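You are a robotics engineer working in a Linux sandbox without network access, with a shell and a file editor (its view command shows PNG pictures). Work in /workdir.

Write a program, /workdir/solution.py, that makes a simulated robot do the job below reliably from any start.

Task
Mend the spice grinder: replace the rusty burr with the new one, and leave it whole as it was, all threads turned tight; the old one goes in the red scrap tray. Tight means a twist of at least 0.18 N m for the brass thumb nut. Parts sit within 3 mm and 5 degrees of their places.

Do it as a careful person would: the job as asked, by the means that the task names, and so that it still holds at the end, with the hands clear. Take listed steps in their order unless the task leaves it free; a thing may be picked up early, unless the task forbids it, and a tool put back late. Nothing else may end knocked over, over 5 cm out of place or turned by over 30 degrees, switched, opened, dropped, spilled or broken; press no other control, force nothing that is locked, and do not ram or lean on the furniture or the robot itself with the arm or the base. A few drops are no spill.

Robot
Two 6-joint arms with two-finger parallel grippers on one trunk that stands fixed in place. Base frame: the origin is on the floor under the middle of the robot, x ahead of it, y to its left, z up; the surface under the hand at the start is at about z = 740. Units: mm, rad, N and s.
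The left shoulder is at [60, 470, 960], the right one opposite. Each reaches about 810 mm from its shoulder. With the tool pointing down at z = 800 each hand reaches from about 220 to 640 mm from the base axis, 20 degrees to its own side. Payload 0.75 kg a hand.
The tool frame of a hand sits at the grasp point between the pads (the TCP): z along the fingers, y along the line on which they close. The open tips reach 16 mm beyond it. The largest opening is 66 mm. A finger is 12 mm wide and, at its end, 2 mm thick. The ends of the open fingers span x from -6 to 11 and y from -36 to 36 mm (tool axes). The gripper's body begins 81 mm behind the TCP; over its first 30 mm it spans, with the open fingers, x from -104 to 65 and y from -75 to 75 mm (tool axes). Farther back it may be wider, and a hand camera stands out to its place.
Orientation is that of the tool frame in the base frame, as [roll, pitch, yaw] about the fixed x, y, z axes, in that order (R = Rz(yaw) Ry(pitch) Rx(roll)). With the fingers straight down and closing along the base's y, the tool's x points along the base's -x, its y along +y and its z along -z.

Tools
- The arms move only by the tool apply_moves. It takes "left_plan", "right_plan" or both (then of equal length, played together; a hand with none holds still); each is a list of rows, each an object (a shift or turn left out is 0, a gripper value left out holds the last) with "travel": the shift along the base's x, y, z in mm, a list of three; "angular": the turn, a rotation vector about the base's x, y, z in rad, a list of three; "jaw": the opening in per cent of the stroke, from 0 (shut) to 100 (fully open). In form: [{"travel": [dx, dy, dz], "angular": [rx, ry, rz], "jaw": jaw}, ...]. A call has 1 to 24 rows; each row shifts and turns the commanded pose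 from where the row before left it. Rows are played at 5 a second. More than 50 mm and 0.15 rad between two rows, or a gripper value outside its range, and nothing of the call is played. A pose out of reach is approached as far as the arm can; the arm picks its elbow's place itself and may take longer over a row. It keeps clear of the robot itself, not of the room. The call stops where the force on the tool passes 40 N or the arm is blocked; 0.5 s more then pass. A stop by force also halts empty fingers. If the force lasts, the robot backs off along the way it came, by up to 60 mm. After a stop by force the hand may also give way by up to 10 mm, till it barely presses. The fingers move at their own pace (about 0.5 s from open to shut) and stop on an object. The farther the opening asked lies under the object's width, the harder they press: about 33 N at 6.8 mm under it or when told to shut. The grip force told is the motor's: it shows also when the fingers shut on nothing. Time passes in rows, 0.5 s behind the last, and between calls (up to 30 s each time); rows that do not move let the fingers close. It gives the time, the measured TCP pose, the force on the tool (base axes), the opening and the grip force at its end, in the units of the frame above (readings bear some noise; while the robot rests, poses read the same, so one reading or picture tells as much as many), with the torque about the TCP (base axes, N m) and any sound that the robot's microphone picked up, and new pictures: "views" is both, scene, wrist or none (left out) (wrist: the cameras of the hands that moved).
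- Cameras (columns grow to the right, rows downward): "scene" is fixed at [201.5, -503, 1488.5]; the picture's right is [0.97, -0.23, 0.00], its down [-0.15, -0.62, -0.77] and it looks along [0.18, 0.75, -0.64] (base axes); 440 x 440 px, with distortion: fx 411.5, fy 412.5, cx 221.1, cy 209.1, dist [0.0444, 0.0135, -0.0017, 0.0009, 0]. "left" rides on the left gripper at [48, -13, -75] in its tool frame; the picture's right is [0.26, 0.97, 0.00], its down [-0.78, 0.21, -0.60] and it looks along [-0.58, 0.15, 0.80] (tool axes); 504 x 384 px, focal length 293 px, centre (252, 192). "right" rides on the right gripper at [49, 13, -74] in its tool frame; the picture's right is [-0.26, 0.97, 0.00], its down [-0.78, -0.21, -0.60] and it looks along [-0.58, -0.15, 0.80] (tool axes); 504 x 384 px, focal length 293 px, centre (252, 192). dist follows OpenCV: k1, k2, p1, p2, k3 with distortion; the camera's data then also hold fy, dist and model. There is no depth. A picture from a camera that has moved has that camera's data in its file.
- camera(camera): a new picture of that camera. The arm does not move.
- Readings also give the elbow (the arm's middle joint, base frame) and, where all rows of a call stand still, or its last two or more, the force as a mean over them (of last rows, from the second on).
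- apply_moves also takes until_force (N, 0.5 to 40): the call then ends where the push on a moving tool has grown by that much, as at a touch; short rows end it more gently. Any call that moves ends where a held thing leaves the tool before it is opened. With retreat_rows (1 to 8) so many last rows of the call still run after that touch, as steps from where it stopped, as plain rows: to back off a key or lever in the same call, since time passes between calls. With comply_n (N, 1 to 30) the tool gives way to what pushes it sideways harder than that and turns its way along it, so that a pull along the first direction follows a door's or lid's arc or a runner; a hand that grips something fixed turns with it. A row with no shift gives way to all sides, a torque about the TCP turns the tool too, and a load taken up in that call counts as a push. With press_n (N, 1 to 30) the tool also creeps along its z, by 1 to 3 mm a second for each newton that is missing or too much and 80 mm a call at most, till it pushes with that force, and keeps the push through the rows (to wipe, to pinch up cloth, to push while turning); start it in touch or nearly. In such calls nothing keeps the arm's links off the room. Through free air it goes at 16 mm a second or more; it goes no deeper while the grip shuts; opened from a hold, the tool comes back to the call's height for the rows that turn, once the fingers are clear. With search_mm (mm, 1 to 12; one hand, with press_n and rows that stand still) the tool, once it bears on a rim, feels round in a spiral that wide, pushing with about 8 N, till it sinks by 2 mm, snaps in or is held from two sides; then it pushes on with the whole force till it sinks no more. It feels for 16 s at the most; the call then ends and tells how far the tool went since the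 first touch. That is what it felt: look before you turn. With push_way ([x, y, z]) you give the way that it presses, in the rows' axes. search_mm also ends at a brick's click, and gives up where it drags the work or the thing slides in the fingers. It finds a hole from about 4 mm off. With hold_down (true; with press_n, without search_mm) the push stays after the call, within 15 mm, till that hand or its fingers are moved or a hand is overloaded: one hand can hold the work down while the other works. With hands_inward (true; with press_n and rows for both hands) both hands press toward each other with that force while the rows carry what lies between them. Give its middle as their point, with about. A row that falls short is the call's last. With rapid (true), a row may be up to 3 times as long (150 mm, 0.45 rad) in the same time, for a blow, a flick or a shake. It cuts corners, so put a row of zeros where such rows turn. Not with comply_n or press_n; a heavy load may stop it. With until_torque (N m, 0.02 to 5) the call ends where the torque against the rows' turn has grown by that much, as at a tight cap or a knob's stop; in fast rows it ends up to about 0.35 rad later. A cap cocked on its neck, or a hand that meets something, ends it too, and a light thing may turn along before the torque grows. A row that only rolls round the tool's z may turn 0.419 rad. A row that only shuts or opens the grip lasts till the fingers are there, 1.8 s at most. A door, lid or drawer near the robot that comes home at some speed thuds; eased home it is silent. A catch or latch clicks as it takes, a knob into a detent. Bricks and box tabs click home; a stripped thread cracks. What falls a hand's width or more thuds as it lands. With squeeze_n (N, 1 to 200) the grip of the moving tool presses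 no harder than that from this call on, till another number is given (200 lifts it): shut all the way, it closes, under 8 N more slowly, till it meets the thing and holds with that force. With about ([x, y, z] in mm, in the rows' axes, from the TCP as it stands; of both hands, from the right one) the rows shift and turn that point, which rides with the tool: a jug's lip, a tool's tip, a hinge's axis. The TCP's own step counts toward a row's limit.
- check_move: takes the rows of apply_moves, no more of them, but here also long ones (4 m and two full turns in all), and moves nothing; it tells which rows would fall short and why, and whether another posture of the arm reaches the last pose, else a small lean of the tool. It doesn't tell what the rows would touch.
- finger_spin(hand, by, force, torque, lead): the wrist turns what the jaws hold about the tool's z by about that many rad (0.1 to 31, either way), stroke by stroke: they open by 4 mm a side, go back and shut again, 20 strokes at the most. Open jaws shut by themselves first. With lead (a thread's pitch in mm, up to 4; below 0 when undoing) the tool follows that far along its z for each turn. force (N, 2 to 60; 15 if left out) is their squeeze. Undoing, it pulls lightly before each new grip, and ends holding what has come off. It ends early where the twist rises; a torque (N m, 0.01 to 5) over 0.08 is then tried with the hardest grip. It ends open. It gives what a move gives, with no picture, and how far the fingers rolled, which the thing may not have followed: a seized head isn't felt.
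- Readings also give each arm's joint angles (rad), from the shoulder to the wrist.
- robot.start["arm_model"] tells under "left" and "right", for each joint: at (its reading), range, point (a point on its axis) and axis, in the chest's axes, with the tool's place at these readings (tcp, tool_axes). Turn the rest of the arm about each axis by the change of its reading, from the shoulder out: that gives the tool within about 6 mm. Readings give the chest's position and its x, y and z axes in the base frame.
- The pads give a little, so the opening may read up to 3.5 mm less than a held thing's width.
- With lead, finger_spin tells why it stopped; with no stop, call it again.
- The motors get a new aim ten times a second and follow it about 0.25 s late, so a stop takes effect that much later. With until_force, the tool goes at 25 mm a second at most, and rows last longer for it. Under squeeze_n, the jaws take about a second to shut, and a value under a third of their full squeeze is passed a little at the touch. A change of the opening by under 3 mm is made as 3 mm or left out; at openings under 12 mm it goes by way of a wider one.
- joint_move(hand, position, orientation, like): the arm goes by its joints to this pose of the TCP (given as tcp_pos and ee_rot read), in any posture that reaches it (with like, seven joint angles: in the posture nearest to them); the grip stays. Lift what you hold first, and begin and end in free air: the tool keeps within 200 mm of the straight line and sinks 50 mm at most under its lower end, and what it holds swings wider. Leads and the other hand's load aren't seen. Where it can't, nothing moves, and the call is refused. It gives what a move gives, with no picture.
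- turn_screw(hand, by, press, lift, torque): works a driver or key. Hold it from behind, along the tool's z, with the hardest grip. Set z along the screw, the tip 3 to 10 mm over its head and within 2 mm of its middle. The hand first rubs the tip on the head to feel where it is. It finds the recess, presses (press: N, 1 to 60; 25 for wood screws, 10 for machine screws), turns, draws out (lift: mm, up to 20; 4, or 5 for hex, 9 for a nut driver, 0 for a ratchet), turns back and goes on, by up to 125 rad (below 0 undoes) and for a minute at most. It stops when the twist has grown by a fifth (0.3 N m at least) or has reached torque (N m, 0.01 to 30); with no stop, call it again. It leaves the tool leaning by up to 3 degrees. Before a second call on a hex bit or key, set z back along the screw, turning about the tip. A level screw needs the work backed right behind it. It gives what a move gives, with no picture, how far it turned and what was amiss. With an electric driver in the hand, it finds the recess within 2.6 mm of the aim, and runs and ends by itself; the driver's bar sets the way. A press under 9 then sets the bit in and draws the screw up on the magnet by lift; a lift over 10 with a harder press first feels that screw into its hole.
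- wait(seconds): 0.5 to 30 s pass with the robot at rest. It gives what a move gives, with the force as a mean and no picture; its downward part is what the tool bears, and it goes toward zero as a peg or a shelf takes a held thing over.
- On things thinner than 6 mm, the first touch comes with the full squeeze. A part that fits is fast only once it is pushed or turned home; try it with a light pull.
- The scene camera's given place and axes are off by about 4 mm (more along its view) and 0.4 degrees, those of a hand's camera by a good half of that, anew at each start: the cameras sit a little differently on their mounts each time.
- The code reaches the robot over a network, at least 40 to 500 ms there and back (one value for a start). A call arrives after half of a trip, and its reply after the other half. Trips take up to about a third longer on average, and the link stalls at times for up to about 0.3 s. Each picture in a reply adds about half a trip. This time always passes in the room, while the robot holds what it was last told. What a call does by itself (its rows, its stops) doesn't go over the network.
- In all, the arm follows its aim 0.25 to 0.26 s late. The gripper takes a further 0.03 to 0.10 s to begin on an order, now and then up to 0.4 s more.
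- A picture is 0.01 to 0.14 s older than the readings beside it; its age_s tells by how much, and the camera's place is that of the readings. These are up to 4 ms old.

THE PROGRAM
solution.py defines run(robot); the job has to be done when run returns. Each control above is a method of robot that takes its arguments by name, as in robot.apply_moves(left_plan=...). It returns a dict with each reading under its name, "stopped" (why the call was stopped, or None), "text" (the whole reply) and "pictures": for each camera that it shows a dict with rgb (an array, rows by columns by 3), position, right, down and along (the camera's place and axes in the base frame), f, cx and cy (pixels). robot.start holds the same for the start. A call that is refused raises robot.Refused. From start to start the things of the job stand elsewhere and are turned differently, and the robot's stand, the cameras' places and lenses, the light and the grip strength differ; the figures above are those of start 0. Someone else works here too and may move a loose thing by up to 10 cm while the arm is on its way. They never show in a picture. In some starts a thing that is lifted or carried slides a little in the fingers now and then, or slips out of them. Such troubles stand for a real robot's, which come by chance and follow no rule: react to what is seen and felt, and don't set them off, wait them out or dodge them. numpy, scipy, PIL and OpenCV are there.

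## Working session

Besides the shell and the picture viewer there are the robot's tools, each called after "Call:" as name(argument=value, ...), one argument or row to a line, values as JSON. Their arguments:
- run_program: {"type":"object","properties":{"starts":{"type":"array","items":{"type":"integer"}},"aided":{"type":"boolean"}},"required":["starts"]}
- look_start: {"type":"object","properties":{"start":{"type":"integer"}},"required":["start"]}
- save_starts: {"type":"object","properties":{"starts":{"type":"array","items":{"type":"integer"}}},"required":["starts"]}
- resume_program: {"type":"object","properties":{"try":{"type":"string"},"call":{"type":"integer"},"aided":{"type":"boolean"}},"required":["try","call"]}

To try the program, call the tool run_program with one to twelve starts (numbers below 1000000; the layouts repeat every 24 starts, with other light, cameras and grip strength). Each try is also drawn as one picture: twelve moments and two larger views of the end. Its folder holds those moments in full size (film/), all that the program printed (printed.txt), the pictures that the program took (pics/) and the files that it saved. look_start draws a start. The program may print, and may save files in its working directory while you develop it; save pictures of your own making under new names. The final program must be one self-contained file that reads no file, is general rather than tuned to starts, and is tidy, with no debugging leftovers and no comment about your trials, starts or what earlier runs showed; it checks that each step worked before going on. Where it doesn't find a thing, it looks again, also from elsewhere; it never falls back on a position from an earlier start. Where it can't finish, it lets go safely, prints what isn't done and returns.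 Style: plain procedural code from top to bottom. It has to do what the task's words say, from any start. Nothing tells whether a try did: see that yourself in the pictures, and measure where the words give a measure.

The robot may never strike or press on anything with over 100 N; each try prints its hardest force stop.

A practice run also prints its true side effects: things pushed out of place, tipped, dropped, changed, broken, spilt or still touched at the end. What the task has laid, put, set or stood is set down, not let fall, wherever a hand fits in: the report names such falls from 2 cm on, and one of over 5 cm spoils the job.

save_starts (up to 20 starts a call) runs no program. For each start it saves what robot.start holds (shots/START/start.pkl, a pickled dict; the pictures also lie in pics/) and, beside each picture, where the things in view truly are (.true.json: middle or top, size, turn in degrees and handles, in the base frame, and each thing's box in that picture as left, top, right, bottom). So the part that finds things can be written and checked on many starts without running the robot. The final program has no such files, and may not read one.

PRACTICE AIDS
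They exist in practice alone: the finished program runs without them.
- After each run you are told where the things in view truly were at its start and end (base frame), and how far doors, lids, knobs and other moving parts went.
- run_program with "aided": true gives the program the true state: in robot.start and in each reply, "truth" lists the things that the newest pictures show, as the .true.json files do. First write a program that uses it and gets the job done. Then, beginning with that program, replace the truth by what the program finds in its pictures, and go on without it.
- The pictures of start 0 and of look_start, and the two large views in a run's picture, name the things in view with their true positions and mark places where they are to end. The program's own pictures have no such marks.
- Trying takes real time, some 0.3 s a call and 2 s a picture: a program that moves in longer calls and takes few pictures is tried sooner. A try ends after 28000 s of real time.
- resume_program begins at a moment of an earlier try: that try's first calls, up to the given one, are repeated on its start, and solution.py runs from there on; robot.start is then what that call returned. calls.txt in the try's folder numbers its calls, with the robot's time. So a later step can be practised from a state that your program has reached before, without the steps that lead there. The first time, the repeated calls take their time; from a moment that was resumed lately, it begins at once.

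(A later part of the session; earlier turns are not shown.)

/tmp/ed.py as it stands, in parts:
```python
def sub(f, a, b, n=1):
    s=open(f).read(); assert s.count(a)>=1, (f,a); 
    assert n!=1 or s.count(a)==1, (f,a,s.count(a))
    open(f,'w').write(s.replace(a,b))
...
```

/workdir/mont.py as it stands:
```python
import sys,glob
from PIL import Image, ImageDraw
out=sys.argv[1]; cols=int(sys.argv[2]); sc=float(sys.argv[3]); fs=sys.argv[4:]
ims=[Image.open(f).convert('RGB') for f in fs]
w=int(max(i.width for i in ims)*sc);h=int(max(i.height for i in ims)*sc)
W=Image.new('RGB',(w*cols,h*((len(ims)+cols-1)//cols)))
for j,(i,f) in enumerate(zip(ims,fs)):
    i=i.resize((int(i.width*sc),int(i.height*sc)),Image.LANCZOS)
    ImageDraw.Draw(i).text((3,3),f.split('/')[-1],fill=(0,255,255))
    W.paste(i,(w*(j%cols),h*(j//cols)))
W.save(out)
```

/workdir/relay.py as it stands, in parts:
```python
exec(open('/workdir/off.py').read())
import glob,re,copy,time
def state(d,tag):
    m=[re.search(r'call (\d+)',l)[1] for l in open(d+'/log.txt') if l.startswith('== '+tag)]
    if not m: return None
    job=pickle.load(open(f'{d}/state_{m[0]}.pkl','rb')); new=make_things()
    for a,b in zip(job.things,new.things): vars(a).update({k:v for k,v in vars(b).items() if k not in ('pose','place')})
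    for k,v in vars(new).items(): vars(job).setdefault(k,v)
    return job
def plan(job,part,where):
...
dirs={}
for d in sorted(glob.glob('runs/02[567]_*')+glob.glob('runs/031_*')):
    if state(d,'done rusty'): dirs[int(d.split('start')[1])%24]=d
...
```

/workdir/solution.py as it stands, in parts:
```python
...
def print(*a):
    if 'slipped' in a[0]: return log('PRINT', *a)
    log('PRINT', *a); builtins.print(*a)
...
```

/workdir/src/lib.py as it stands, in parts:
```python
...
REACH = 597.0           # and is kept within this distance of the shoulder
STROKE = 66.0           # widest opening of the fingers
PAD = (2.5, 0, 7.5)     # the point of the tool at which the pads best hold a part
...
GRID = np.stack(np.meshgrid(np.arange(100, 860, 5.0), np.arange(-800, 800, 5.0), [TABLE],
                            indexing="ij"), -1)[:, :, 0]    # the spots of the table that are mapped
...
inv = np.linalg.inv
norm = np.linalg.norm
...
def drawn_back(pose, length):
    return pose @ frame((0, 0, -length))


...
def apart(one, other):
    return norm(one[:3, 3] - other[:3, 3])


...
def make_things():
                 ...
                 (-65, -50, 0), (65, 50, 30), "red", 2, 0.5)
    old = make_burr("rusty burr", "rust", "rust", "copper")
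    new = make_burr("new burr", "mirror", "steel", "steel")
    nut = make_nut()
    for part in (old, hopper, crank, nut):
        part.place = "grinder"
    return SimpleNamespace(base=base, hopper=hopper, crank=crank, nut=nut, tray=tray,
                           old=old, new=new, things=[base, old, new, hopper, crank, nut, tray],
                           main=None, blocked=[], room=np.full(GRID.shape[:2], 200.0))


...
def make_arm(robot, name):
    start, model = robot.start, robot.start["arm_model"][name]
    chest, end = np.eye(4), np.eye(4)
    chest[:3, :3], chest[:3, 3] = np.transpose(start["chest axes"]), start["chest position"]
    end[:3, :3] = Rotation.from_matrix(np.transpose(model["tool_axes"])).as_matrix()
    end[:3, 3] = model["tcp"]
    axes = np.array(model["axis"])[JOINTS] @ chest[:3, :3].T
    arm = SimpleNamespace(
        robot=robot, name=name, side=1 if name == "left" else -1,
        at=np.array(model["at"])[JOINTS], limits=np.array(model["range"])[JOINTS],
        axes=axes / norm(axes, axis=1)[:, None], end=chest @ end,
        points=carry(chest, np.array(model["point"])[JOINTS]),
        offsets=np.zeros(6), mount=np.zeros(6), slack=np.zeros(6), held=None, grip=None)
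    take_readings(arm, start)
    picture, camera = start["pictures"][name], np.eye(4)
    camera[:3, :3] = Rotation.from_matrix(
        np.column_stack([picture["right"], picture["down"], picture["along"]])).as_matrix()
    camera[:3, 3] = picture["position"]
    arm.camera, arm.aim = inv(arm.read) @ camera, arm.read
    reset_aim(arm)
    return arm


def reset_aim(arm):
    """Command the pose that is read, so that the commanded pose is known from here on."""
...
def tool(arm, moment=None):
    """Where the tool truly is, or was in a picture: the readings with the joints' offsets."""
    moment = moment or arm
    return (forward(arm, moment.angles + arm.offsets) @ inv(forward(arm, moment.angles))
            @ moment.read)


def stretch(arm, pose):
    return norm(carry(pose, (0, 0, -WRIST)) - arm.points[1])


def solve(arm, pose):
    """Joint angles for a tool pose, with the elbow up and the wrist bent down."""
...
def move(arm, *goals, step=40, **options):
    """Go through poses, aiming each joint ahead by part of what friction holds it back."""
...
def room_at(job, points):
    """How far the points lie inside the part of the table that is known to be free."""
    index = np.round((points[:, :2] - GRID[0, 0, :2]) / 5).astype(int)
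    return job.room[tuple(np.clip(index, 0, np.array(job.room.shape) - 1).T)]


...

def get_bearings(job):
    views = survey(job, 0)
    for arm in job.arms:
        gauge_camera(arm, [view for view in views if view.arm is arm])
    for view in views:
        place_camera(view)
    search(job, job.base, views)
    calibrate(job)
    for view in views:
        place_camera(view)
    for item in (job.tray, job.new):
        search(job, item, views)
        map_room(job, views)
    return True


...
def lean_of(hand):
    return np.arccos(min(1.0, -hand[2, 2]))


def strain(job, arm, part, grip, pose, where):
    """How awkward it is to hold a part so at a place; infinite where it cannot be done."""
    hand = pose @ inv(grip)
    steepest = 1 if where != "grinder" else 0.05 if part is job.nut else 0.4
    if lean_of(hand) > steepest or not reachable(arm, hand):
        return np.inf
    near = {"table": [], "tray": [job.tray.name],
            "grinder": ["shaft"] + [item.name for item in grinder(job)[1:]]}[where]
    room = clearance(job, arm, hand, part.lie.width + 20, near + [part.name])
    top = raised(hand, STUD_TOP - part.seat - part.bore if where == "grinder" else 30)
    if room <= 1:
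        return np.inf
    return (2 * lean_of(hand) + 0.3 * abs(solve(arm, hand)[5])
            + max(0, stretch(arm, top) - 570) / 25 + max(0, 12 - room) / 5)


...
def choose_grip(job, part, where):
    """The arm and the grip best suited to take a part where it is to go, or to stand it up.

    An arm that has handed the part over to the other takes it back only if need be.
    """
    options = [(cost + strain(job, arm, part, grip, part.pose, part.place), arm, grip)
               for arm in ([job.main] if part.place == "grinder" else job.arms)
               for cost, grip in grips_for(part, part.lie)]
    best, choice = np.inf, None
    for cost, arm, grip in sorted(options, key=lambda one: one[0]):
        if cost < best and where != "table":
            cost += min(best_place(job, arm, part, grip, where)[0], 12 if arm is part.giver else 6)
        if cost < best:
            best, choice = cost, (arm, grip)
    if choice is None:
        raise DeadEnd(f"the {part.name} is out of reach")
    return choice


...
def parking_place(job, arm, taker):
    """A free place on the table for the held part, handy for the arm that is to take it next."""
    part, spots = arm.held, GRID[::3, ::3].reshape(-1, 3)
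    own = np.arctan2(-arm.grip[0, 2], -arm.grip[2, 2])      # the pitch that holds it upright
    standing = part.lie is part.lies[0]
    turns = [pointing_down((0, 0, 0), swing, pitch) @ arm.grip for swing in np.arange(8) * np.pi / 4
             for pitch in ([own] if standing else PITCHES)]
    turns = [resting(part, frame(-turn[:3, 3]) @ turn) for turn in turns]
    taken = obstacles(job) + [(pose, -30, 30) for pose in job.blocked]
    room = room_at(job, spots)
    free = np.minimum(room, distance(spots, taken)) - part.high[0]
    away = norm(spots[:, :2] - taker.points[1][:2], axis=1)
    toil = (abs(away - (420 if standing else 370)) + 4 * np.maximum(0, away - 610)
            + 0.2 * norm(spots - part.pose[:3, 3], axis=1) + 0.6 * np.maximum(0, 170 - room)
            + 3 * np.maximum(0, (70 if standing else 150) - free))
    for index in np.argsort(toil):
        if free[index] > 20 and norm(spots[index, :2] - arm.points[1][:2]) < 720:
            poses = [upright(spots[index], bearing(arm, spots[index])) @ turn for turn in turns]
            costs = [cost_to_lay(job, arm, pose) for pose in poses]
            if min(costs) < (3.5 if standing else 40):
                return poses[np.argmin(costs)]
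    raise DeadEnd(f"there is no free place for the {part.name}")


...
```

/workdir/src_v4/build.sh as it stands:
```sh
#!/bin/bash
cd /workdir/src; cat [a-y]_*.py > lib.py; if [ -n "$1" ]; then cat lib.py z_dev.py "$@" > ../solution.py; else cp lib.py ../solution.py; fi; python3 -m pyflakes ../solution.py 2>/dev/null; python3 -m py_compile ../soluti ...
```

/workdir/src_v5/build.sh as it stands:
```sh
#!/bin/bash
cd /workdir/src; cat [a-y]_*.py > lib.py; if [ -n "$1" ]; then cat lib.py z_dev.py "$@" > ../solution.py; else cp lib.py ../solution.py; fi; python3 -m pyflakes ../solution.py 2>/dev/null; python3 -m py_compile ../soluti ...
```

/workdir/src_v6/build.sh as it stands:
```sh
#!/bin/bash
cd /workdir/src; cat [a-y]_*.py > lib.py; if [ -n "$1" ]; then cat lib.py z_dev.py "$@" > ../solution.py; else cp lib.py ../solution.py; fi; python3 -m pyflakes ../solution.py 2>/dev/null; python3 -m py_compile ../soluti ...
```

```bash
cd /workdir; cat > /tmp/e1.py <<'EOF'
exec(open('/tmp/ed.py').read())
sub('src/a_geo.py', '''STROKE = 66.0 ''', '''TRUNK = 270.0           # a low hand that comes nearer than this x may meet the robot's body
STROKE = 66.0 ''')
sub('src/b_parts.py', '''                           main=None, blocked=[], room=np.full(GRID.shape[:2], 200.0))''',
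'''                           main=None, blocked=[], missed=[], room=np.full(GRID.shape[:2], 200.0))''')
g='src/g_hand.py'
sub(g, '''    return (2 * lean_of(hand) + 0.3 * abs(solve(arm, hand)[5])
            + max(0, stretch(arm, top) - 570) / 25 + max(0, 12 - room) / 5)
''', '''    return (2 * lean_of(hand) + 0.3 * abs(solve(arm, hand)[5]) + max(0, 12 - room) / 5
            + max(0, stretch(arm, top) - 570) / 25 + max(0, TRUNK - drawn_back(hand, 60)[0, 3]) / 8)
''')
sub(g, '''    An arm that has handed the part over to the other takes it back only if need be.
    """
    options = [(cost + strain(job, arm, part, grip, part.pose, part.place), arm, grip)
               for arm in ([job.main] if part.place == "grinder" else job.arms)
''', '''    An arm that has handed the part over to the other takes it back only if need be, and poses
    that a hand has failed to get into are shunned.
    """
    def misses_at(hand):
        return sum(apart(hand, pose) < 15 and norm((hand - pose)[:3, :3]) < 0.5
                   for pose in job.missed)

    options = [(cost + strain(job, arm, part, grip, part.pose, part.place)
                + misses_at(part.pose @ inv(grip)), arm, grip)
               for arm in ([job.main] if part.place == "grinder" else job.arms)
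''')
sub(g, '''            + 3 * np.maximum(0, (70 if standing else 150) - free))
''', '''            + 3 * np.maximum(0, (70 if standing else 150) - free)
            + 2 * np.maximum(0, TRUNK + 30 - spots[:, 0]))
    if arm is taker:                # the middle of the table is kept free for handing things over
        toil += 2 * np.maximum(0, 140 - abs(spots[:, 1]))
''')
sub(g, '''                return arm
        move(arm, drawn_back(tool(arm), 50), step=12)
''', '''                return arm
        job.missed.append(part.pose @ inv(grip))
        move(arm, drawn_back(tool(arm), 50), step=12)
''')
EOF
python3 /tmp/e1.py; cd src; ./build.sh; cd ..; awk 'length>100' solution.py
cat > park.py <<'EOF'
import sys
exec(open('/workdir/relay.py').read().split("dirs={}")[0].replace("exec(open('/workdir/off.py').read())", "exec(open('/workdir/off.py').read().replace('/workdir/src/lib.py', sys.argv[2]))"))
dirs={}
for d in sorted(glob.glob('runs/02[567]_*')+glob.glob('runs/031_*')+glob.glob('runs/046_*')):
    if state(d,'bearings'): dirs[int(d.split('start')[1])%24]=d
for L,d in sorted(dirs.items()):
    if L%2!=int(sys.argv[1]): continue
    job=state(d,'bearings'); s=f'{L:2d} G{job.base.pose[:2,3].round()} '
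    for name in ('nut','crank','hopper'):
        part=getattr(job,name); arm,grip=choose_grip(job,part,'table')
        arm.held,arm.grip,part.place=part,grip,'hand'
        pose=parking_place(job,arm,arm); part.pose=pose; part.place='table'; arm.held=None
        s+=f'{name[0]}({pose[0,3]:.0f},{pose[1,3]:.0f} r{room_at(job,pose[None,:3,3])[0]:.0f}) '
    s+='| old %d%s'%plan(job,job.old,'tray'); job.old.pose=job.tray.pose; job.old.place='tray'
    s+=' | new %d%s'%plan(job,job.new,'grinder')
    print(s,flush=True)
EOF
nproc; (python3 park.py 0 src/lib.py > /tmp/n0 & python3 park.py 1 src/lib.py > /tmp/n1 & python3 park.py 0 src_v6/lib.py > /tmp/o0 & python3 park.py 1 src_v6/lib.py > /tmp/o1; wait); cat /tmp/n0 /tmp/n1 | sort -n > /tmp/n; cat /tmp/o0 /tmp/o1 | sort -n > /tmp/o; paste -d'\n' /tmp/o /tmp/n | uniq
```

```text
2
 0 G[358.  88.] n(415,250 r183) c(475,430 r205) h(475,565 r145) | old 1 l0.00(460,340 r227) l0.45 | new 0 l0.00
 1 G[424.  40.] n(400,220 r165) c(475,400 r214) h(475,535 r120) | old 1 l0.15(310,-95 r75) r0.00 | new 1 r0.00(280,85 r45) l0.15
 1 G[424.  40.] n(400,220 r165) c(475,400 r214) h(475,535 r120) | old 1 l0.15(310,-95 r75) r0.00 | new 1 r0.00(310,-65 r75) l0.15
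 2 G[476. 160.] n(445,325 r162) c(475,535 r163) h(475,430 r125) | old 1 l0.00(280,-80 r95) r0.00 | new 0 l0.00
 2 G[476. 160.] n(445,325 r162) c(475,535 r163) h(475,430 r125) | old 1 l0.00(325,-65 r140) r0.00 | new 0 l0.00
 3 G[449. 244.] n(475,415 r180) c(460,595 r165) h(580,520 r199) | old 1 l0.00(400,-20 r110) r0.45 | new 1 l0.75(400,85 r110) l0.00
 3 G[449. 244.] n(475,415 r180) c(460,595 r165) h(580,520 r199) | old 1 l0.00(400,-20 r110) r0.45 | new 1 l0.75(460,505 r165) l0.00
 4 G[422.  91.] n(415,250 r155) c(475,460 r177) h(460,355 r119) | old 1 l0.00(265,-50 r80) r0.00 | new 1 r0.00(265,85 r80) l0.00
 4 G[422.  91.] n(415,250 r155) c(475,460 r177) h(460,355 r119) | old 1 l0.00(295,-20 r110) r0.00 | new 1 r0.00(265,85 r80) l0.00
 5 G[494. 252.] n(475,415 r150) c(460,565 r145) h(355,85 r115) | old 1 l0.00(325,-65 r85) r0.00 | new 0 l0.15
 5 G[494. 252.] n(475,415 r150) c(460,565 r145) h(340,145 r100) | old 1 l0.00(340,-50 r100) r0.00 | new 0 l0.15
 6 G[532. 216.] n(475,400 r95) c(550,580 r170) h(610,430 r175) | old 1 l0.15(460,-5 r75) r0.60 | new 1 r0.00(430,-5 r45) l0.15
 7 G[427. 149.] n(460,340 r170) c(475,505 r151) h(370,685 r110) | old 1 l0.00(250,-95 r55) r0.00 | new 0 l0.00
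 7 G[427. 149.] n(460,340 r170) c(475,505 r151) h(370,685 r110) | old 1 l0.00(385,-5 r185) r0.00 | new 0 l0.00
 8 G[427. 171.] n(460,340 r175) c(475,520 r175) h(490,430 r190) | old 0 l0.15 | new 0 l0.15
 9 G[530. 301.] n(475,460 r186) c(400,610 r160) h(340,160 r105) | old 0 l0.30 | new 0 l0.00
10 G[418. 193.] n(460,340 r200) c(475,535 r206) h(370,625 r128) | old 1 l0.00(340,-50 r100) r0.00 | new 0 l0.00
12 G[446. 144.] n(445,310 r213) c(490,490 r180) h(340,775 r125) | old 1 l0.00(280,-80 r95) r0.00 | new 0 l0.00
12 G[446. 144.] n(445,310 r213) c(490,490 r180) h(340,775 r125) | old 1 l0.00(310,-65 r125) r0.00 | new 0 l0.00
13 G[392. 155.] n(445,310 r150) c(475,505 r187) h(310,-20 r120) | old 1 l0.00(235,-95 r45) r0.00 | new 1 r0.30(250,85 r60) l0.00
13 G[392. 155.] n(445,310 r150) c(475,505 r187) h(400,415 r162) | old 1 l0.00(325,-65 r135) r0.00 | new 1 r0.30(325,10 r135) l0.00
15 G[422. 160.] n(460,340 r225) c(475,520 r171) h(580,415 r150) | old 1 l0.00(325,-65 r85) r0.15 | new 0 l0.00
16 G[510. 162.] n(460,340 r219) c(475,535 r217) h(340,205 r105) | old 1 l0.15(400,-50 r165) r0.00 | new 0 l0.30
17 G[486. 276.] n(475,445 r210) c(640,520 r155) h(385,565 r122) | old 0 l0.00 | new 1 r0.00(295,70 r60) l0.00
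18 G[434.  94.] n(430,280 r175) c(475,460 r169) h(460,595 r161) | old 1 l0.00(355,-50 r115) r0.00 | new 1 r0.45(295,115 r60) l0.00
18 G[434.  94.] n(430,280 r175) c(475,460 r169) h(460,595 r161) | old 1 l0.00(355,-50 r115) r0.00 | new 1 r0.45(310,130 r75) l0.00
19 G[535. 287.] n(475,460 r190) c(460,610 r150) h(580,550 r156) | old 0 l0.30 | new 0 l0.00
20 G[401.  70.] n(430,265 r195) c(475,445 r207) h(460,355 r176) | old 1 l0.00(325,-65 r85) r0.00 | new 1 r0.30(325,-80 r85) l0.15
21 G[467. 194.] n(475,400 r195) c(460,595 r175) h(565,505 r240) | old 1 l0.00(370,-35 r90) r0.15 | new 0 l0.15
22 G[434. 101.] n(460,340 r170) c(490,505 r165) h(385,265 r95) | old 1 l0.00(370,-35 r80) r0.15 | new 1 r0.15(370,-50 r80) l0.15
23 G[494. 248.] n(475,415 r140) c(415,565 r137) h(310,235 r110) | old 0 l0.00 | new 0 l0.00
```

```bash
cd /workdir/src; ./build.sh; cd ..; cmp solution.py src/lib.py && wc -l solution.py; awk 'length>100' solution.py
```

```text
1804 solution.py
```

Call:
run_program(
  starts=[117,119,120,121,122,123,124,125,127,132,133,138],
)

```text
start 117: the program ran to its end; ended at 814 s after 510 calls; force stops 0; side effects: none; picture: runs/048_start117/film.png
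truly, at the start (base frame, mm): spice grinder base middle [474.0, 194.0, 838.0], turned -155.0 degrees; new burr middle [489.0, 39.0, 758.0], turned -77.0 degrees; copper hopper middle [474.0, 194.0, 876.0], turned -155.0 degrees; grinder crank middle [434.0, 176.0, 933.0], turned -155.0 degrees; brass thumb nut middle [474.0, 194.0, 934.0], turned -155.0 degrees; rusty burr middle [474.0, 194.0, 858.0], turned -155.0 degrees; scrap top [544.0, -92.0, 744.0], turned 25.0 degrees; red scrap tray middle [544.0, -92.0, 755.0], turned 25.0 degrees
truly, at the end (base frame, mm): spice grinder base middle [474.0, 194.0, 838.0], turned -155.0 degrees; new burr middle [474.0, 195.0, 858.0], turned -153.0 degrees; copper hopper middle [474.0, 195.0, 876.0], turned -155.0 degrees; grinder crank middle [434.0, 177.0, 933.0], turned -156.0 degrees; brass thumb nut middle [474.0, 194.0, 934.0], turned -146.0 degrees; rusty burr middle [545.0, -89.0, 762.0], turned 173.0 degrees

start 119: the program ran to its end; ended at 786 s after 440 calls; force stops 0; side effects: none; picture: runs/048_start119/film.png
truly, at the start (base frame, mm): spice grinder base middle [486.0, 253.0, 838.0], turned -90.0 degrees; new burr middle [377.0, 128.0, 758.0], turned -81.0 degrees; copper hopper middle [486.0, 253.0, 876.0], turned -90.0 degrees; grinder crank middle [486.0, 209.0, 933.0], turned -90.0 degrees; brass thumb nut middle [486.0, 253.0, 934.0], turned -90.0 degrees; rusty burr middle [486.0, 253.0, 858.0], turned -90.0 degrees; scrap top [336.0, -3.0, 744.0], turned -130.0 degrees
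truly, at the end (base frame, mm): spice grinder base middle [484.0, 251.0, 838.0], turned -91.0 degrees; new burr middle [483.0, 251.0, 858.0], turned -90.0 degrees; copper hopper middle [483.0, 251.0, 876.0], turned -91.0 degrees; grinder crank middle [482.0, 208.0, 933.0], turned -92.0 degrees; brass thumb nut middle [484.0, 251.0, 934.0], turned -66.0 degrees; rusty burr middle [337.0, -3.0, 762.0], turned -130.0 degrees

start 120: the program ran to its end; ended at 792 s after 512 calls; force stops 0; side effects: none; picture: runs/048_start120/film.png
truly, at the start (base frame, mm): spice grinder base middle [362.0, 90.0, 838.0], turned -132.0 degrees; new burr middle [557.0, 253.0, 758.0], turned 128.0 degrees; copper hopper middle [362.0, 90.0, 876.0], turned -132.0 degrees; grinder crank middle [333.0, 58.0, 933.0], turned -132.0 degrees; brass thumb nut middle [362.0, 90.0, 934.0], turned -132.0 degrees; rusty burr middle [362.0, 90.0, 858.0], turned -132.0 degrees; scrap top [544.0, 2.0, 744.0], turned 86.0 degrees; red scrap tray middle [544.0, 2.0, 755.0], turned 86.0 degrees
truly, at the end (base frame, mm): spice grinder base middle [362.0, 90.0, 838.0], turned -132.0 degrees; new burr middle [362.0, 90.0, 858.0], turned 139.0 degrees; copper hopper middle [362.0, 90.0, 876.0], turned -133.0 degrees; grinder crank middle [333.0, 58.0, 933.0], turned -133.0 degrees; brass thumb nut middle [362.0, 90.0, 934.0], turned -157.0 degrees; rusty burr middle [545.0, -1.0, 762.0], turned -154.0 degrees; scrap top [544.0, 2.0, 744.0], turned 86.0 degrees

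start 121: the program ran to its end; ended at 1036 s after 578 calls; force stops 0; side effects: none; picture: runs/048_start121/film.png
truly, at the start (base frame, mm): spice grinder base middle [425.0, 40.0, 838.0], turned -70.0 degrees; new burr middle [347.0, -268.0, 758.0], turned -156.0 degrees; copper hopper middle [425.0, 40.0, 876.0], turned -70.0 degrees; grinder crank middle [440.0, -1.0, 933.0], turned -70.0 degrees; brass thumb nut middle [425.0, 40.0, 934.0], turned -70.0 degrees; rusty burr middle [425.0, 40.0, 858.0], turned -70.0 degrees; scrap top [527.0, -164.0, 744.0], turned 147.0 degrees; red scrap tray middle [527.0, -164.0, 755.0], turned 147.0 degrees
truly, at the end (base frame, mm): spice grinder base middle [425.0, 39.0, 838.0], turned -70.0 degrees; new burr middle [425.0, 39.0, 858.0], turned -160.0 degrees; copper hopper middle [425.0, 40.0, 876.0], turned -70.0 degrees; grinder crank middle [439.0, -1.0, 933.0], turned -71.0 degrees; brass thumb nut middle [425.0, 39.0, 934.0], turned -11.0 degrees; rusty burr middle [527.0, -165.0, 762.0], turned -91.0 degrees; scrap top [527.0, -164.0, 744.0], turned 147.0 degrees
the hopper slipped out of the fingers; trying again
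the fingers did not get round the rusty burr; trying again

start 122: the program ran to its end; ended at 1081 s after 617 calls; force stops 0; side effects: none; picture: runs/048_start122/film.png
truly, at the start (base frame, mm): spice grinder base middle [481.0, 159.0, 838.0], turned -58.0 degrees; new burr middle [299.0, 89.0, 758.0], turned 134.0 degrees; copper hopper middle [481.0, 159.0, 876.0], turned -58.0 degrees; grinder crank middle [504.0, 122.0, 933.0], turned -58.0 degrees; brass thumb nut middle [481.0, 159.0, 934.0], turned -58.0 degrees; rusty burr middle [481.0, 159.0, 858.0], turned -58.0 degrees; scrap top [470.0, -170.0, 744.0], turned -90.0 degrees; red scrap tray middle [470.0, -170.0, 755.0], turned -90.0 degrees; leaflet middle [720.0, 228.0, 873.0], turned -81.0 degrees
truly, at the end (base frame, mm): spice grinder base middle [480.0, 159.0, 838.0], turned -58.0 degrees; new burr middle [480.0, 159.0, 858.0], turned 126.0 degrees; copper hopper middle [480.0, 159.0, 876.0], turned -59.0 degrees; grinder crank middle [502.0, 121.0, 933.0], turned -60.0 degrees; brass thumb nut middle [480.0, 159.0, 934.0], turned 23.0 degrees; rusty burr middle [467.0, -173.0, 762.0], turned 121.0 degrees; scrap top [470.0, -170.0, 744.0], turned -90.0 degrees
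the thumb nut slipped out of the fingers; trying again

start 123: the program ran to its end; ended at 819 s after 509 calls; force stops 0; side effects: none; picture: runs/048_start123/film.png
truly, at the start (base frame, mm): spice grinder base middle [445.0, 246.0, 838.0], turned -122.0 degrees; new burr middle [630.0, 54.0, 758.0], turned -82.0 degrees; copper hopper middle [445.0, 246.0, 876.0], turned -122.0 degrees; grinder crank middle [422.0, 209.0, 933.0], turned -122.0 degrees; brass thumb nut middle [445.0, 246.0, 934.0], turned -122.0 degrees; rusty burr middle [445.0, 246.0, 858.0], turned -122.0 degrees; scrap top [570.0, -70.0, 744.0], turned -90.0 degrees
truly, at the end (base frame, mm): spice grinder base middle [445.0, 246.0, 838.0], turned -122.0 degrees; new burr middle [445.0, 245.0, 858.0], turned -122.0 degrees; copper hopper middle [444.0, 246.0, 876.0], turned -122.0 degrees; grinder crank middle [421.0, 209.0, 933.0], turned -123.0 degrees; brass thumb nut middle [445.0, 246.0, 934.0], turned -110.0 degrees; rusty burr middle [574.0, -68.0, 762.0], turned -67.0 degrees; scrap top [570.0, -70.0, 744.0], turned -90.0 degrees

start 124: the program ran to its end; ended at 840 s after 506 calls; force stops 0; side effects: none; picture: runs/048_start124/film.png
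truly, at the start (base frame, mm): spice grinder base middle [427.0, 94.0, 838.0], turned -102.0 degrees; new burr middle [275.0, -334.0, 758.0], turned -3.0 degrees; copper hopper middle [427.0, 94.0, 876.0], turned -102.0 degrees; grinder crank middle [418.0, 52.0, 933.0], turned -102.0 degrees; brass thumb nut middle [427.0, 94.0, 934.0], turned -102.0 degrees; rusty burr middle [427.0, 94.0, 858.0], turned -102.0 degrees; scrap top [424.0, -100.0, 744.0], turned 23.0 degrees; red scrap tray middle [424.0, -100.0, 755.0], turned 23.0 degrees
truly, at the end (base frame, mm): spice grinder base middle [426.0, 94.0, 838.0], turned -103.0 degrees; new burr middle [426.0, 94.0, 858.0], turned -14.0 degrees; copper hopper middle [426.0, 94.0, 876.0], turned -103.0 degrees; grinder crank middle [416.0, 52.0, 933.0], turned -103.0 degrees; brass thumb nut middle [426.0, 94.0, 934.0], turned -104.0 degrees; rusty burr middle [427.0, -100.0, 762.0], turned -126.0 degrees; scrap top [424.0, -100.0, 744.0], turned 23.0 degrees

start 125: the program ran to its end; ended at 1351 s after 684 calls; force stops 0; side effects: none; picture: runs/048_start125/film.png
truly, at the start (base frame, mm): spice grinder base middle [490.0, 255.0, 838.0], turned -93.0 degrees; new burr middle [509.0, 63.0, 758.0], turned 52.0 degrees; copper hopper middle [490.0, 255.0, 876.0], turned -93.0 degrees; grinder crank middle [488.0, 211.0, 933.0], turned -93.0 degrees; brass thumb nut middle [490.0, 255.0, 934.0], turned -93.0 degrees; rusty burr middle [490.0, 255.0, 858.0], turned -93.0 degrees; leaflet middle [712.0, 375.0, 873.0], turned -90.0 degrees
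truly, at the end (base frame, mm): spice grinder base middle [490.0, 255.0, 838.0], turned -93.0 degrees; new burr middle [490.0, 255.0, 858.0], turned 86.0 degrees; copper hopper middle [490.0, 255.0, 876.0], turned -94.0 degrees; grinder crank middle [487.0, 211.0, 933.0], turned -94.0 degrees; brass thumb nut middle [490.0, 255.0, 934.0], turned -119.0 degrees; rusty burr middle [517.0, -119.0, 762.0], turned -151.0 degrees; scrap top [520.0, -120.0, 744.0], turned -90.0 degrees
the fingers did not get round the crank; trying again
the fingers did not get round the thumb nut; trying again
the left arm was stopped on its way; trying again
the left arm was stopped on its way; trying again
the left arm was stopped on its way; trying again
the left arm was stopped on its way; trying again
the left arm was stopped on its way; trying again
the left arm was stopped on its way; trying again
the left arm was stopped on its way; trying again
the left arm was stopped on its way; trying again
the left arm was stopped on its way; trying again
the left arm was stopped on its way; trying again
the left arm was stopped on its way; trying again
the left arm was stopped on its way; trying again
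the thumb nut may have fallen into the hopper; looking under it

start 127: the program ran to its end; ended at 959 s after 525 calls; force stops 0; side effects: none; picture: runs/048_start127/film.png
truly, at the start (base frame, mm): spice grinder base middle [417.0, 158.0, 838.0], turned -62.0 degrees; new burr middle [307.0, 6.0, 758.0], turned 9.0 degrees; copper hopper middle [417.0, 158.0, 876.0], turned -62.0 degrees; grinder crank middle [438.0, 119.0, 933.0], turned -62.0 degrees; brass thumb nut middle [417.0, 158.0, 934.0], turned -62.0 degrees; rusty burr middle [417.0, 158.0, 858.0], turned -62.0 degrees; scrap top [384.0, -110.0, 744.0], turned -153.0 degrees; red scrap tray middle [384.0, -110.0, 755.0], turned -153.0 degrees; leaflet middle [692.0, 191.0, 873.0], turned -95.0 degrees
truly, at the end (base frame, mm): spice grinder base middle [417.0, 158.0, 838.0], turned -62.0 degrees; new burr middle [416.0, 158.0, 858.0], turned 28.0 degrees; copper hopper middle [416.0, 159.0, 876.0], turned -63.0 degrees; grinder crank middle [437.0, 120.0, 933.0], turned -63.0 degrees; brass thumb nut middle [417.0, 158.0, 934.0], turned -22.0 degrees
the fingers did not get round the rusty burr; trying again

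start 132: the program ran to its end; ended at 882 s after 562 calls; force stops 0; side effects: none; picture: runs/048_start132/film.png
truly, at the start (base frame, mm): spice grinder base middle [448.0, 149.0, 838.0], turned -90.0 degrees; new burr middle [401.0, 10.0, 758.0], turned -31.0 degrees; copper hopper middle [448.0, 149.0, 876.0], turned -90.0 degrees; grinder crank middle [448.0, 105.0, 933.0], turned -90.0 degrees; brass thumb nut middle [448.0, 149.0, 934.0], turned -90.0 degrees; rusty burr middle [448.0, 149.0, 858.0], turned -90.0 degrees; scrap top [470.0, -120.0, 744.0], turned -90.0 degrees; red scrap tray middle [470.0, -120.0, 755.0], turned -90.0 degrees
truly, at the end (base frame, mm): spice grinder base middle [448.0, 149.0, 838.0], turned -90.0 degrees; new burr middle [448.0, 149.0, 858.0], turned 0.0 degrees; copper hopper middle [448.0, 149.0, 876.0], turned -90.0 degrees; grinder crank middle [448.0, 106.0, 933.0], turned -90.0 degrees; brass thumb nut middle [448.0, 149.0, 934.0], turned 40.0 degrees; rusty burr middle [469.0, -120.0, 762.0], turned -121.0 degrees; scrap top [470.0, -120.0, 744.0], turned -90.0 degrees
the crank slipped out of the fingers; trying again
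the crank slipped out of the fingers; trying again

start 133: the program ran to its end; ended at 797 s after 501 calls; force stops 0; side effects: none; picture: runs/048_start133/film.png
truly, at the start (base frame, mm): spice grinder base middle [389.0, 151.0, 838.0], turned -20.0 degrees; new burr middle [571.0, -123.0, 758.0], turned 47.0 degrees; copper hopper middle [389.0, 151.0, 876.0], turned -20.0 degrees; grinder crank middle [430.0, 136.0, 933.0], turned -20.0 degrees; brass thumb nut middle [389.0, 151.0, 934.0], turned -20.0 degrees; rusty burr middle [389.0, 151.0, 858.0], turned -20.0 degrees; scrap top [470.0, -270.0, 744.0], turned -90.0 degrees; red scrap tray middle [470.0, -270.0, 755.0], turned -90.0 degrees
truly, at the end (base frame, mm): spice grinder base middle [382.0, 149.0, 838.0], turned -25.0 degrees; new burr middle [382.0, 149.0, 858.0], turned 64.0 degrees; copper hopper middle [382.0, 149.0, 876.0], turned -26.0 degrees; grinder crank middle [421.0, 130.0, 933.0], turned -26.0 degrees; brass thumb nut middle [382.0, 149.0, 934.0], turned -15.0 degrees; rusty burr middle [466.0, -272.0, 762.0], turned 60.0 degrees; scrap top [470.0, -270.0, 744.0], turned -90.0 degrees

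start 138: the program ran to its end; ended at 1060 s after 580 calls; force stops 0; side effects: none; picture: runs/048_start138/film.png
truly, at the start (base frame, mm): spice grinder base middle [434.0, 87.0, 838.0], turned -122.0 degrees; new burr middle [536.0, -54.0, 758.0], turned 108.0 degrees; copper hopper middle [434.0, 87.0, 876.0], turned -122.0 degrees; grinder crank middle [411.0, 49.0, 933.0], turned -121.0 degrees; brass thumb nut middle [434.0, 87.0, 934.0], turned -122.0 degrees; rusty burr middle [434.0, 87.0, 858.0], turned -122.0 degrees; scrap top [520.0, -220.0, 744.0], turned -90.0 degrees; red scrap tray middle [520.0, -220.0, 755.0], turned -90.0 degrees
truly, at the end (base frame, mm): spice grinder base middle [434.0, 87.0, 838.0], turned -122.0 degrees; new burr middle [433.0, 87.0, 858.0], turned 148.0 degrees; copper hopper middle [433.0, 87.0, 876.0], turned -122.0 degrees; grinder crank middle [411.0, 50.0, 933.0], turned -122.0 degrees; brass thumb nut middle [434.0, 87.0, 934.0], turned -94.0 degrees; rusty burr middle [519.0, -224.0, 762.0], turned 178.0 degrees; scrap top [520.0, -220.0, 744.0], turned -90.0 degrees
the thumb nut slipped out of the fingers; trying again
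```

View /workdir/runs/048_start127/film.png

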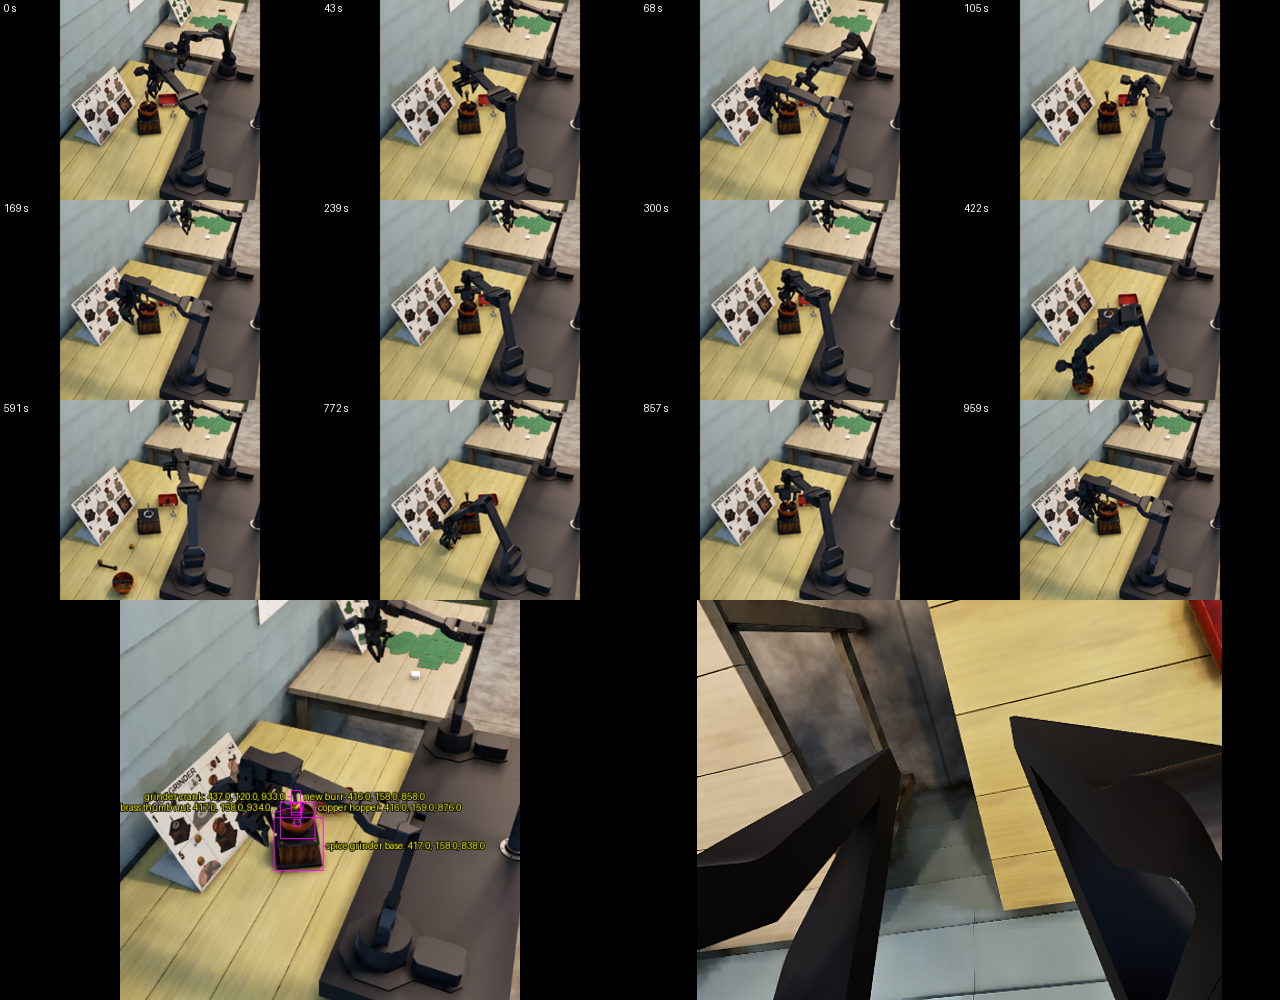

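View /workdir/runs/048_start125/film.png

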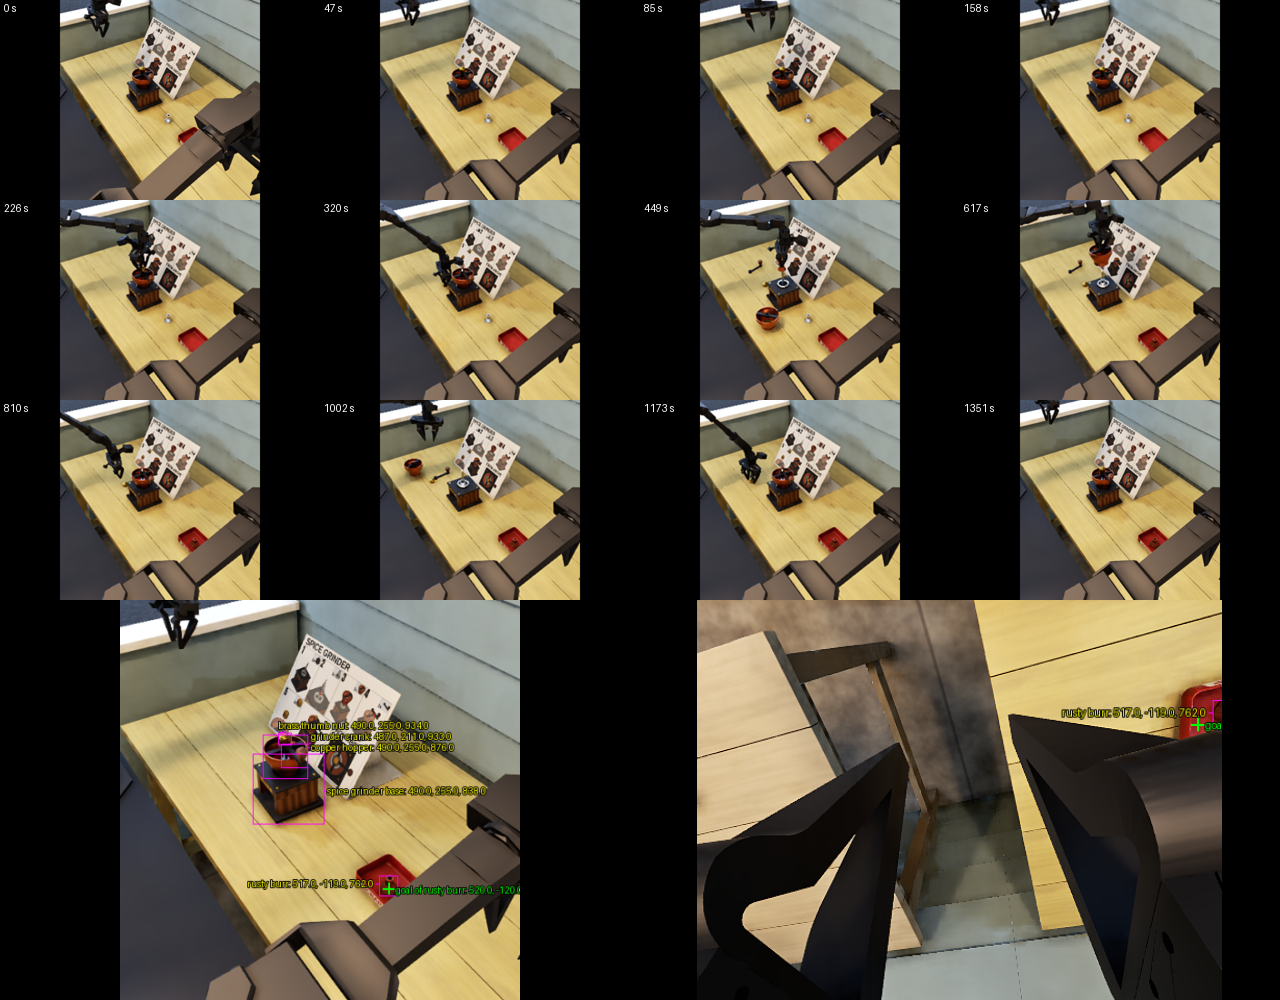

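```bash
cd /workdir; ls runs/048_start127/film; python3 - <<'EOF'
from PIL import Image
import glob
fs=sorted(glob.glob('runs/048_start127/film/*.png'))
print(fs[8:12], Image.open(fs[8]).size)
ims=[Image.open(f).convert('RGB') for f in fs[8:11]]
W=Image.new('RGB',(1200,400))
for i,im in enumerate(ims):
    w=im.width; W.paste(im.crop((int(w*.4),int(w*.38),int(w*.68),int(w*.66))).resize((400,400),Image.LANCZOS),(400*i,0))
W.save('/tmp/m.png')
EOF
awk '$2>730 && $2<900' runs/048_start125/calls.txt | tr '\n' ';' | sed 's/ s apply_moves//g'; ls runs/048_start125/pics | grep png | tr '\n' ' '
```

```text
00_0s.png
01_43s.png
02_68s.png
03_105s.png
04_169s.png
05_239s.png
06_300s.png
07_422s.png
08_591s.png
09_772s.png
10_857s.png
11_959s.png
['runs/048_start127/film/08_591s.png', 'runs/048_start127/film/09_772s.png', 'runs/048_start127/film/10_857s.png', 'runs/048_start127/film/11_959s.png'] (640, 400)
360 731.3;361 732.9;362 734.4;363 736.0;364 737.5;365 739.1;366 740.2;367 740.7 s camera;368 742.6;369 744.1;370 745.7;371 747.4;372 748.9;373 750.7;374 752.3;375 756.0;376 757.6;377 759.5;378 760.6;379 761.0 s camera;380 763.4;381 765.2;382 771.2;383 774.5;384 775.6 s joint_move;385 776.9;386 777.4 s camera;387 780.3;388 785.2;389 786.4;390 786.8 s camera;391 791.3;392 792.5;393 793.0 s camera;394 799.1;395 801.5;396 802.6;397 803.0 s camera;398 809.8;399 810.9;400 811.4 s camera;401 813.8;402 816.5;403 817.6 s joint_move;404 818.8;405 819.3 s camera;406 821.1;407 822.5;408 824.5;409 825.8;410 826.4 s camera;411 828.3;412 829.7;413 831.3;414 833.1;415 841.9;416 846.1;417 847.6;418 849.2;419 851.1;420 853.4;421 854.6;422 855.9;423 857.0;424 858.3;425 859.6;426 860.9;427 862.1;428 863.4;429 864.6;430 865.8;431 867.1;432 868.3;433 869.6;434 871.4;435 876.5;436 877.6 s joint_move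;437 878.8;438 879.5 s camera;439 881.6;440 883.6;441 884.8;442 885.2 s camera;443 887.8;444 890.4;445 891.8;446 893.4;447 898.6;000_left.png 000_right.png 000_scene.png 007_left.png 011_left.png 014_left.png 018_right.png 022_right.png 025_right.png 029_left.png 036_right.png 041_right.png 045_right.png 054_left.png 059_left.png 063_left.png 067_left.png 071_left.png 074_left.png 081_right.png 086_left.png 092_left.png 096_left.png 106_left.png 113_left.png 120_left.png 129_left.png 136_left.png 143_left.png 153_left.png 163_left.png 180_left.png 186_left.png 205_left.png 212_left.png 232_left.png 238_left.png 261_right.png 267_right.png 274_right.png 280_right.png 288_left.png 293_left.png 301_left.png 310_left.png 321_left.png 327_left.png 334_left.png 341_left.png 350_left.png 357_left.png 364_left.png 368_left.png 371_left.png 375_left.png 380_left.png 385_left.png 393_left.png 405_left.png 414_left.png 426_left.png 434_left.png 438_left.png 441_left.png 445_left.png 449_left.png 454_left.png 459_left.png 488_left.png 492_left.png 506_left.png 513_left.png 528_left.png 531_left.png 534_left.png 538_left.png 541_left.png 546_left.png 549_left.png 554_left.png 561_left.png 568_left.png 578_left.png 591_left.png 597_left.png 603_left.png 610_left.png 619_left.png 630_left.png 637_left.png 642_left.png 653_left.png 656_left.png 667_left.png 673_left.png 679_left.png 685_left.png 692_left.png 698_left.png 705_left.png 711_left.png 717_left.png 724_left.png 731_left.png 739_left.png 
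```

View /tmp/m.png

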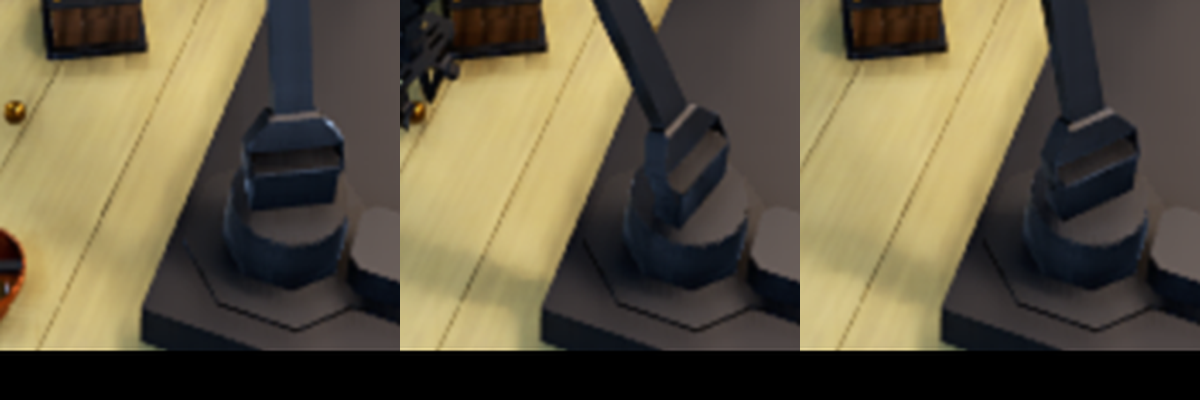

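```bash
cd /workdir; python3 - <<'EOF'
from PIL import Image
import glob
fs=sorted(glob.glob('runs/048_start127/film/*.png'))
ims=[Image.open(f).convert('RGB') for f in fs[8:11]]
W=Image.new('RGB',(900,300))
for i,im in enumerate(ims):
    W.paste(im.crop((290,160,370,240)).resize((300,300),Image.LANCZOS),(300*i,0))
W.save('/tmp/m1.png')
EOF
grep -n camera runs/048_start125/calls.txt | awk -F'[: ]' '$2>375 && $2<470 {printf "%s(%s) ",$2,$3}'; P=runs/048_start125/pics; python3 mont.py /tmp/m.png 4 0.6 $P/{434,438,441,445,449,454,459,488}_left.png
```

```text
379(761.0) 386(777.4) 390(786.8) 393(793.0) 397(803.0) 400(811.4) 405(819.3) 410(826.4) 438(879.5) 442(885.2) 455(915.1) 462(925.8) 
```

View /tmp/m1.png

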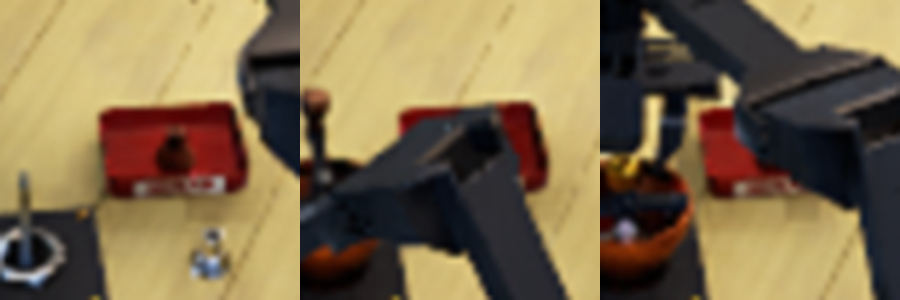

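View /tmp/m.png

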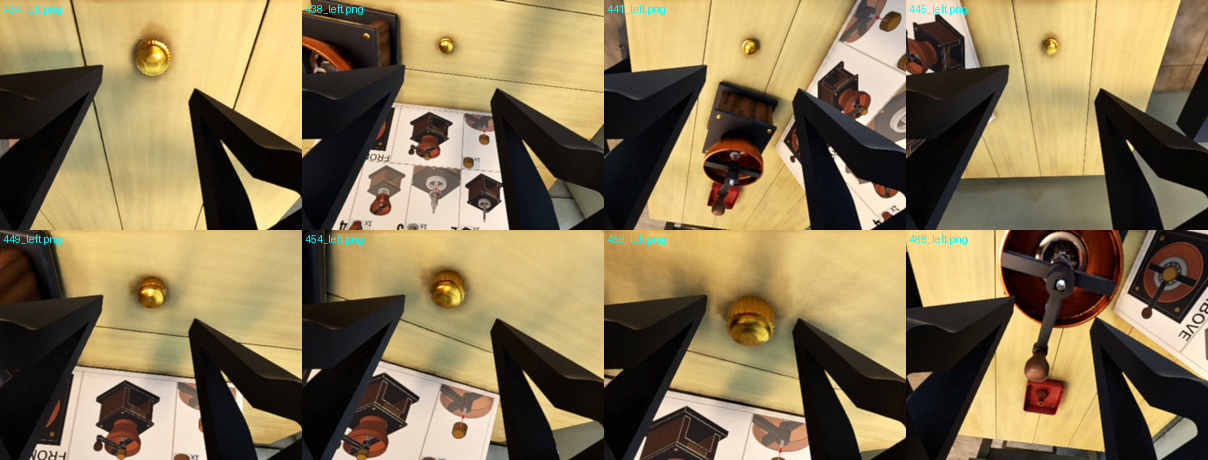

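```bash
cd /workdir; cp solution.py /tmp/solution_048.py; cat > solution.py <<'EOF'
def run(robot):
    for l in robot.start['text'].split('\n'):
        if not l.startswith(('right', 'chest')): print(l[:400])
EOF
```

```text
(no output)
```

Call:
resume_program(
  try="048_start125",
  call=421,
  aided=true,
)

```text
start 125: the program ran to its end; ended at 855 s after 0 calls; force stops 0; side effects: none; picture: runs/049_start125/film.png
truly, at the start (base frame, mm): spice grinder base middle [490.0, 255.0, 838.0], turned -93.0 degrees; new burr middle [509.0, 63.0, 758.0], turned 52.0 degrees; copper hopper middle [490.0, 255.0, 876.0], turned -93.0 degrees; grinder crank middle [488.0, 211.0, 933.0], turned -93.0 degrees; brass thumb nut middle [490.0, 255.0, 934.0], turned -93.0 degrees; rusty burr middle [490.0, 255.0, 858.0], turned -93.0 degrees; leaflet middle [712.0, 375.0, 873.0], turned -90.0 degrees
truly, at the end (base frame, mm): spice grinder base middle [490.0, 255.0, 838.0], turned -93.0 degrees; copper hopper middle [490.0, 255.0, 876.0], turned -93.0 degrees; grinder crank middle [487.0, 209.0, 930.0], turned -93.0 degrees; brass thumb nut middle [422.0, 489.0, 750.0], turned 3.0 degrees; rusty burr middle [517.0, -119.0, 762.0], turned -151.0 degrees; scrap top [520.0, -120.0, 744.0], turned -90.0 degrees; leaflet middle [712.0, 375.0, 873.0], turned -90.0 degrees
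t: 854.6
left_tcp_pos: [469.3, 492.1, 988.6]
left_ee_rot: [-3.128, -0.663, -3.091]
left_wrist_force: [2.6, -0.3, -0.3]
left_moment: [0.0, 0.0, -0.04]
left_width: 46.4
left_grip_force: 0.0
left_joint angles: [-0.058, 0.672, 0.0, 0.939, 0.012, 2.196, 0.0]
left_elbow: [293.1, 484.1, 1158.2]
left hand out of reach, approached as far as the arm can: row 1 (row 1: joint 5 at its end (1 is at the shoulder); short by 9.0 mm and 0.0 rad)
left joints allow a turn about the tool's z of: [2.967, -2.967]
```

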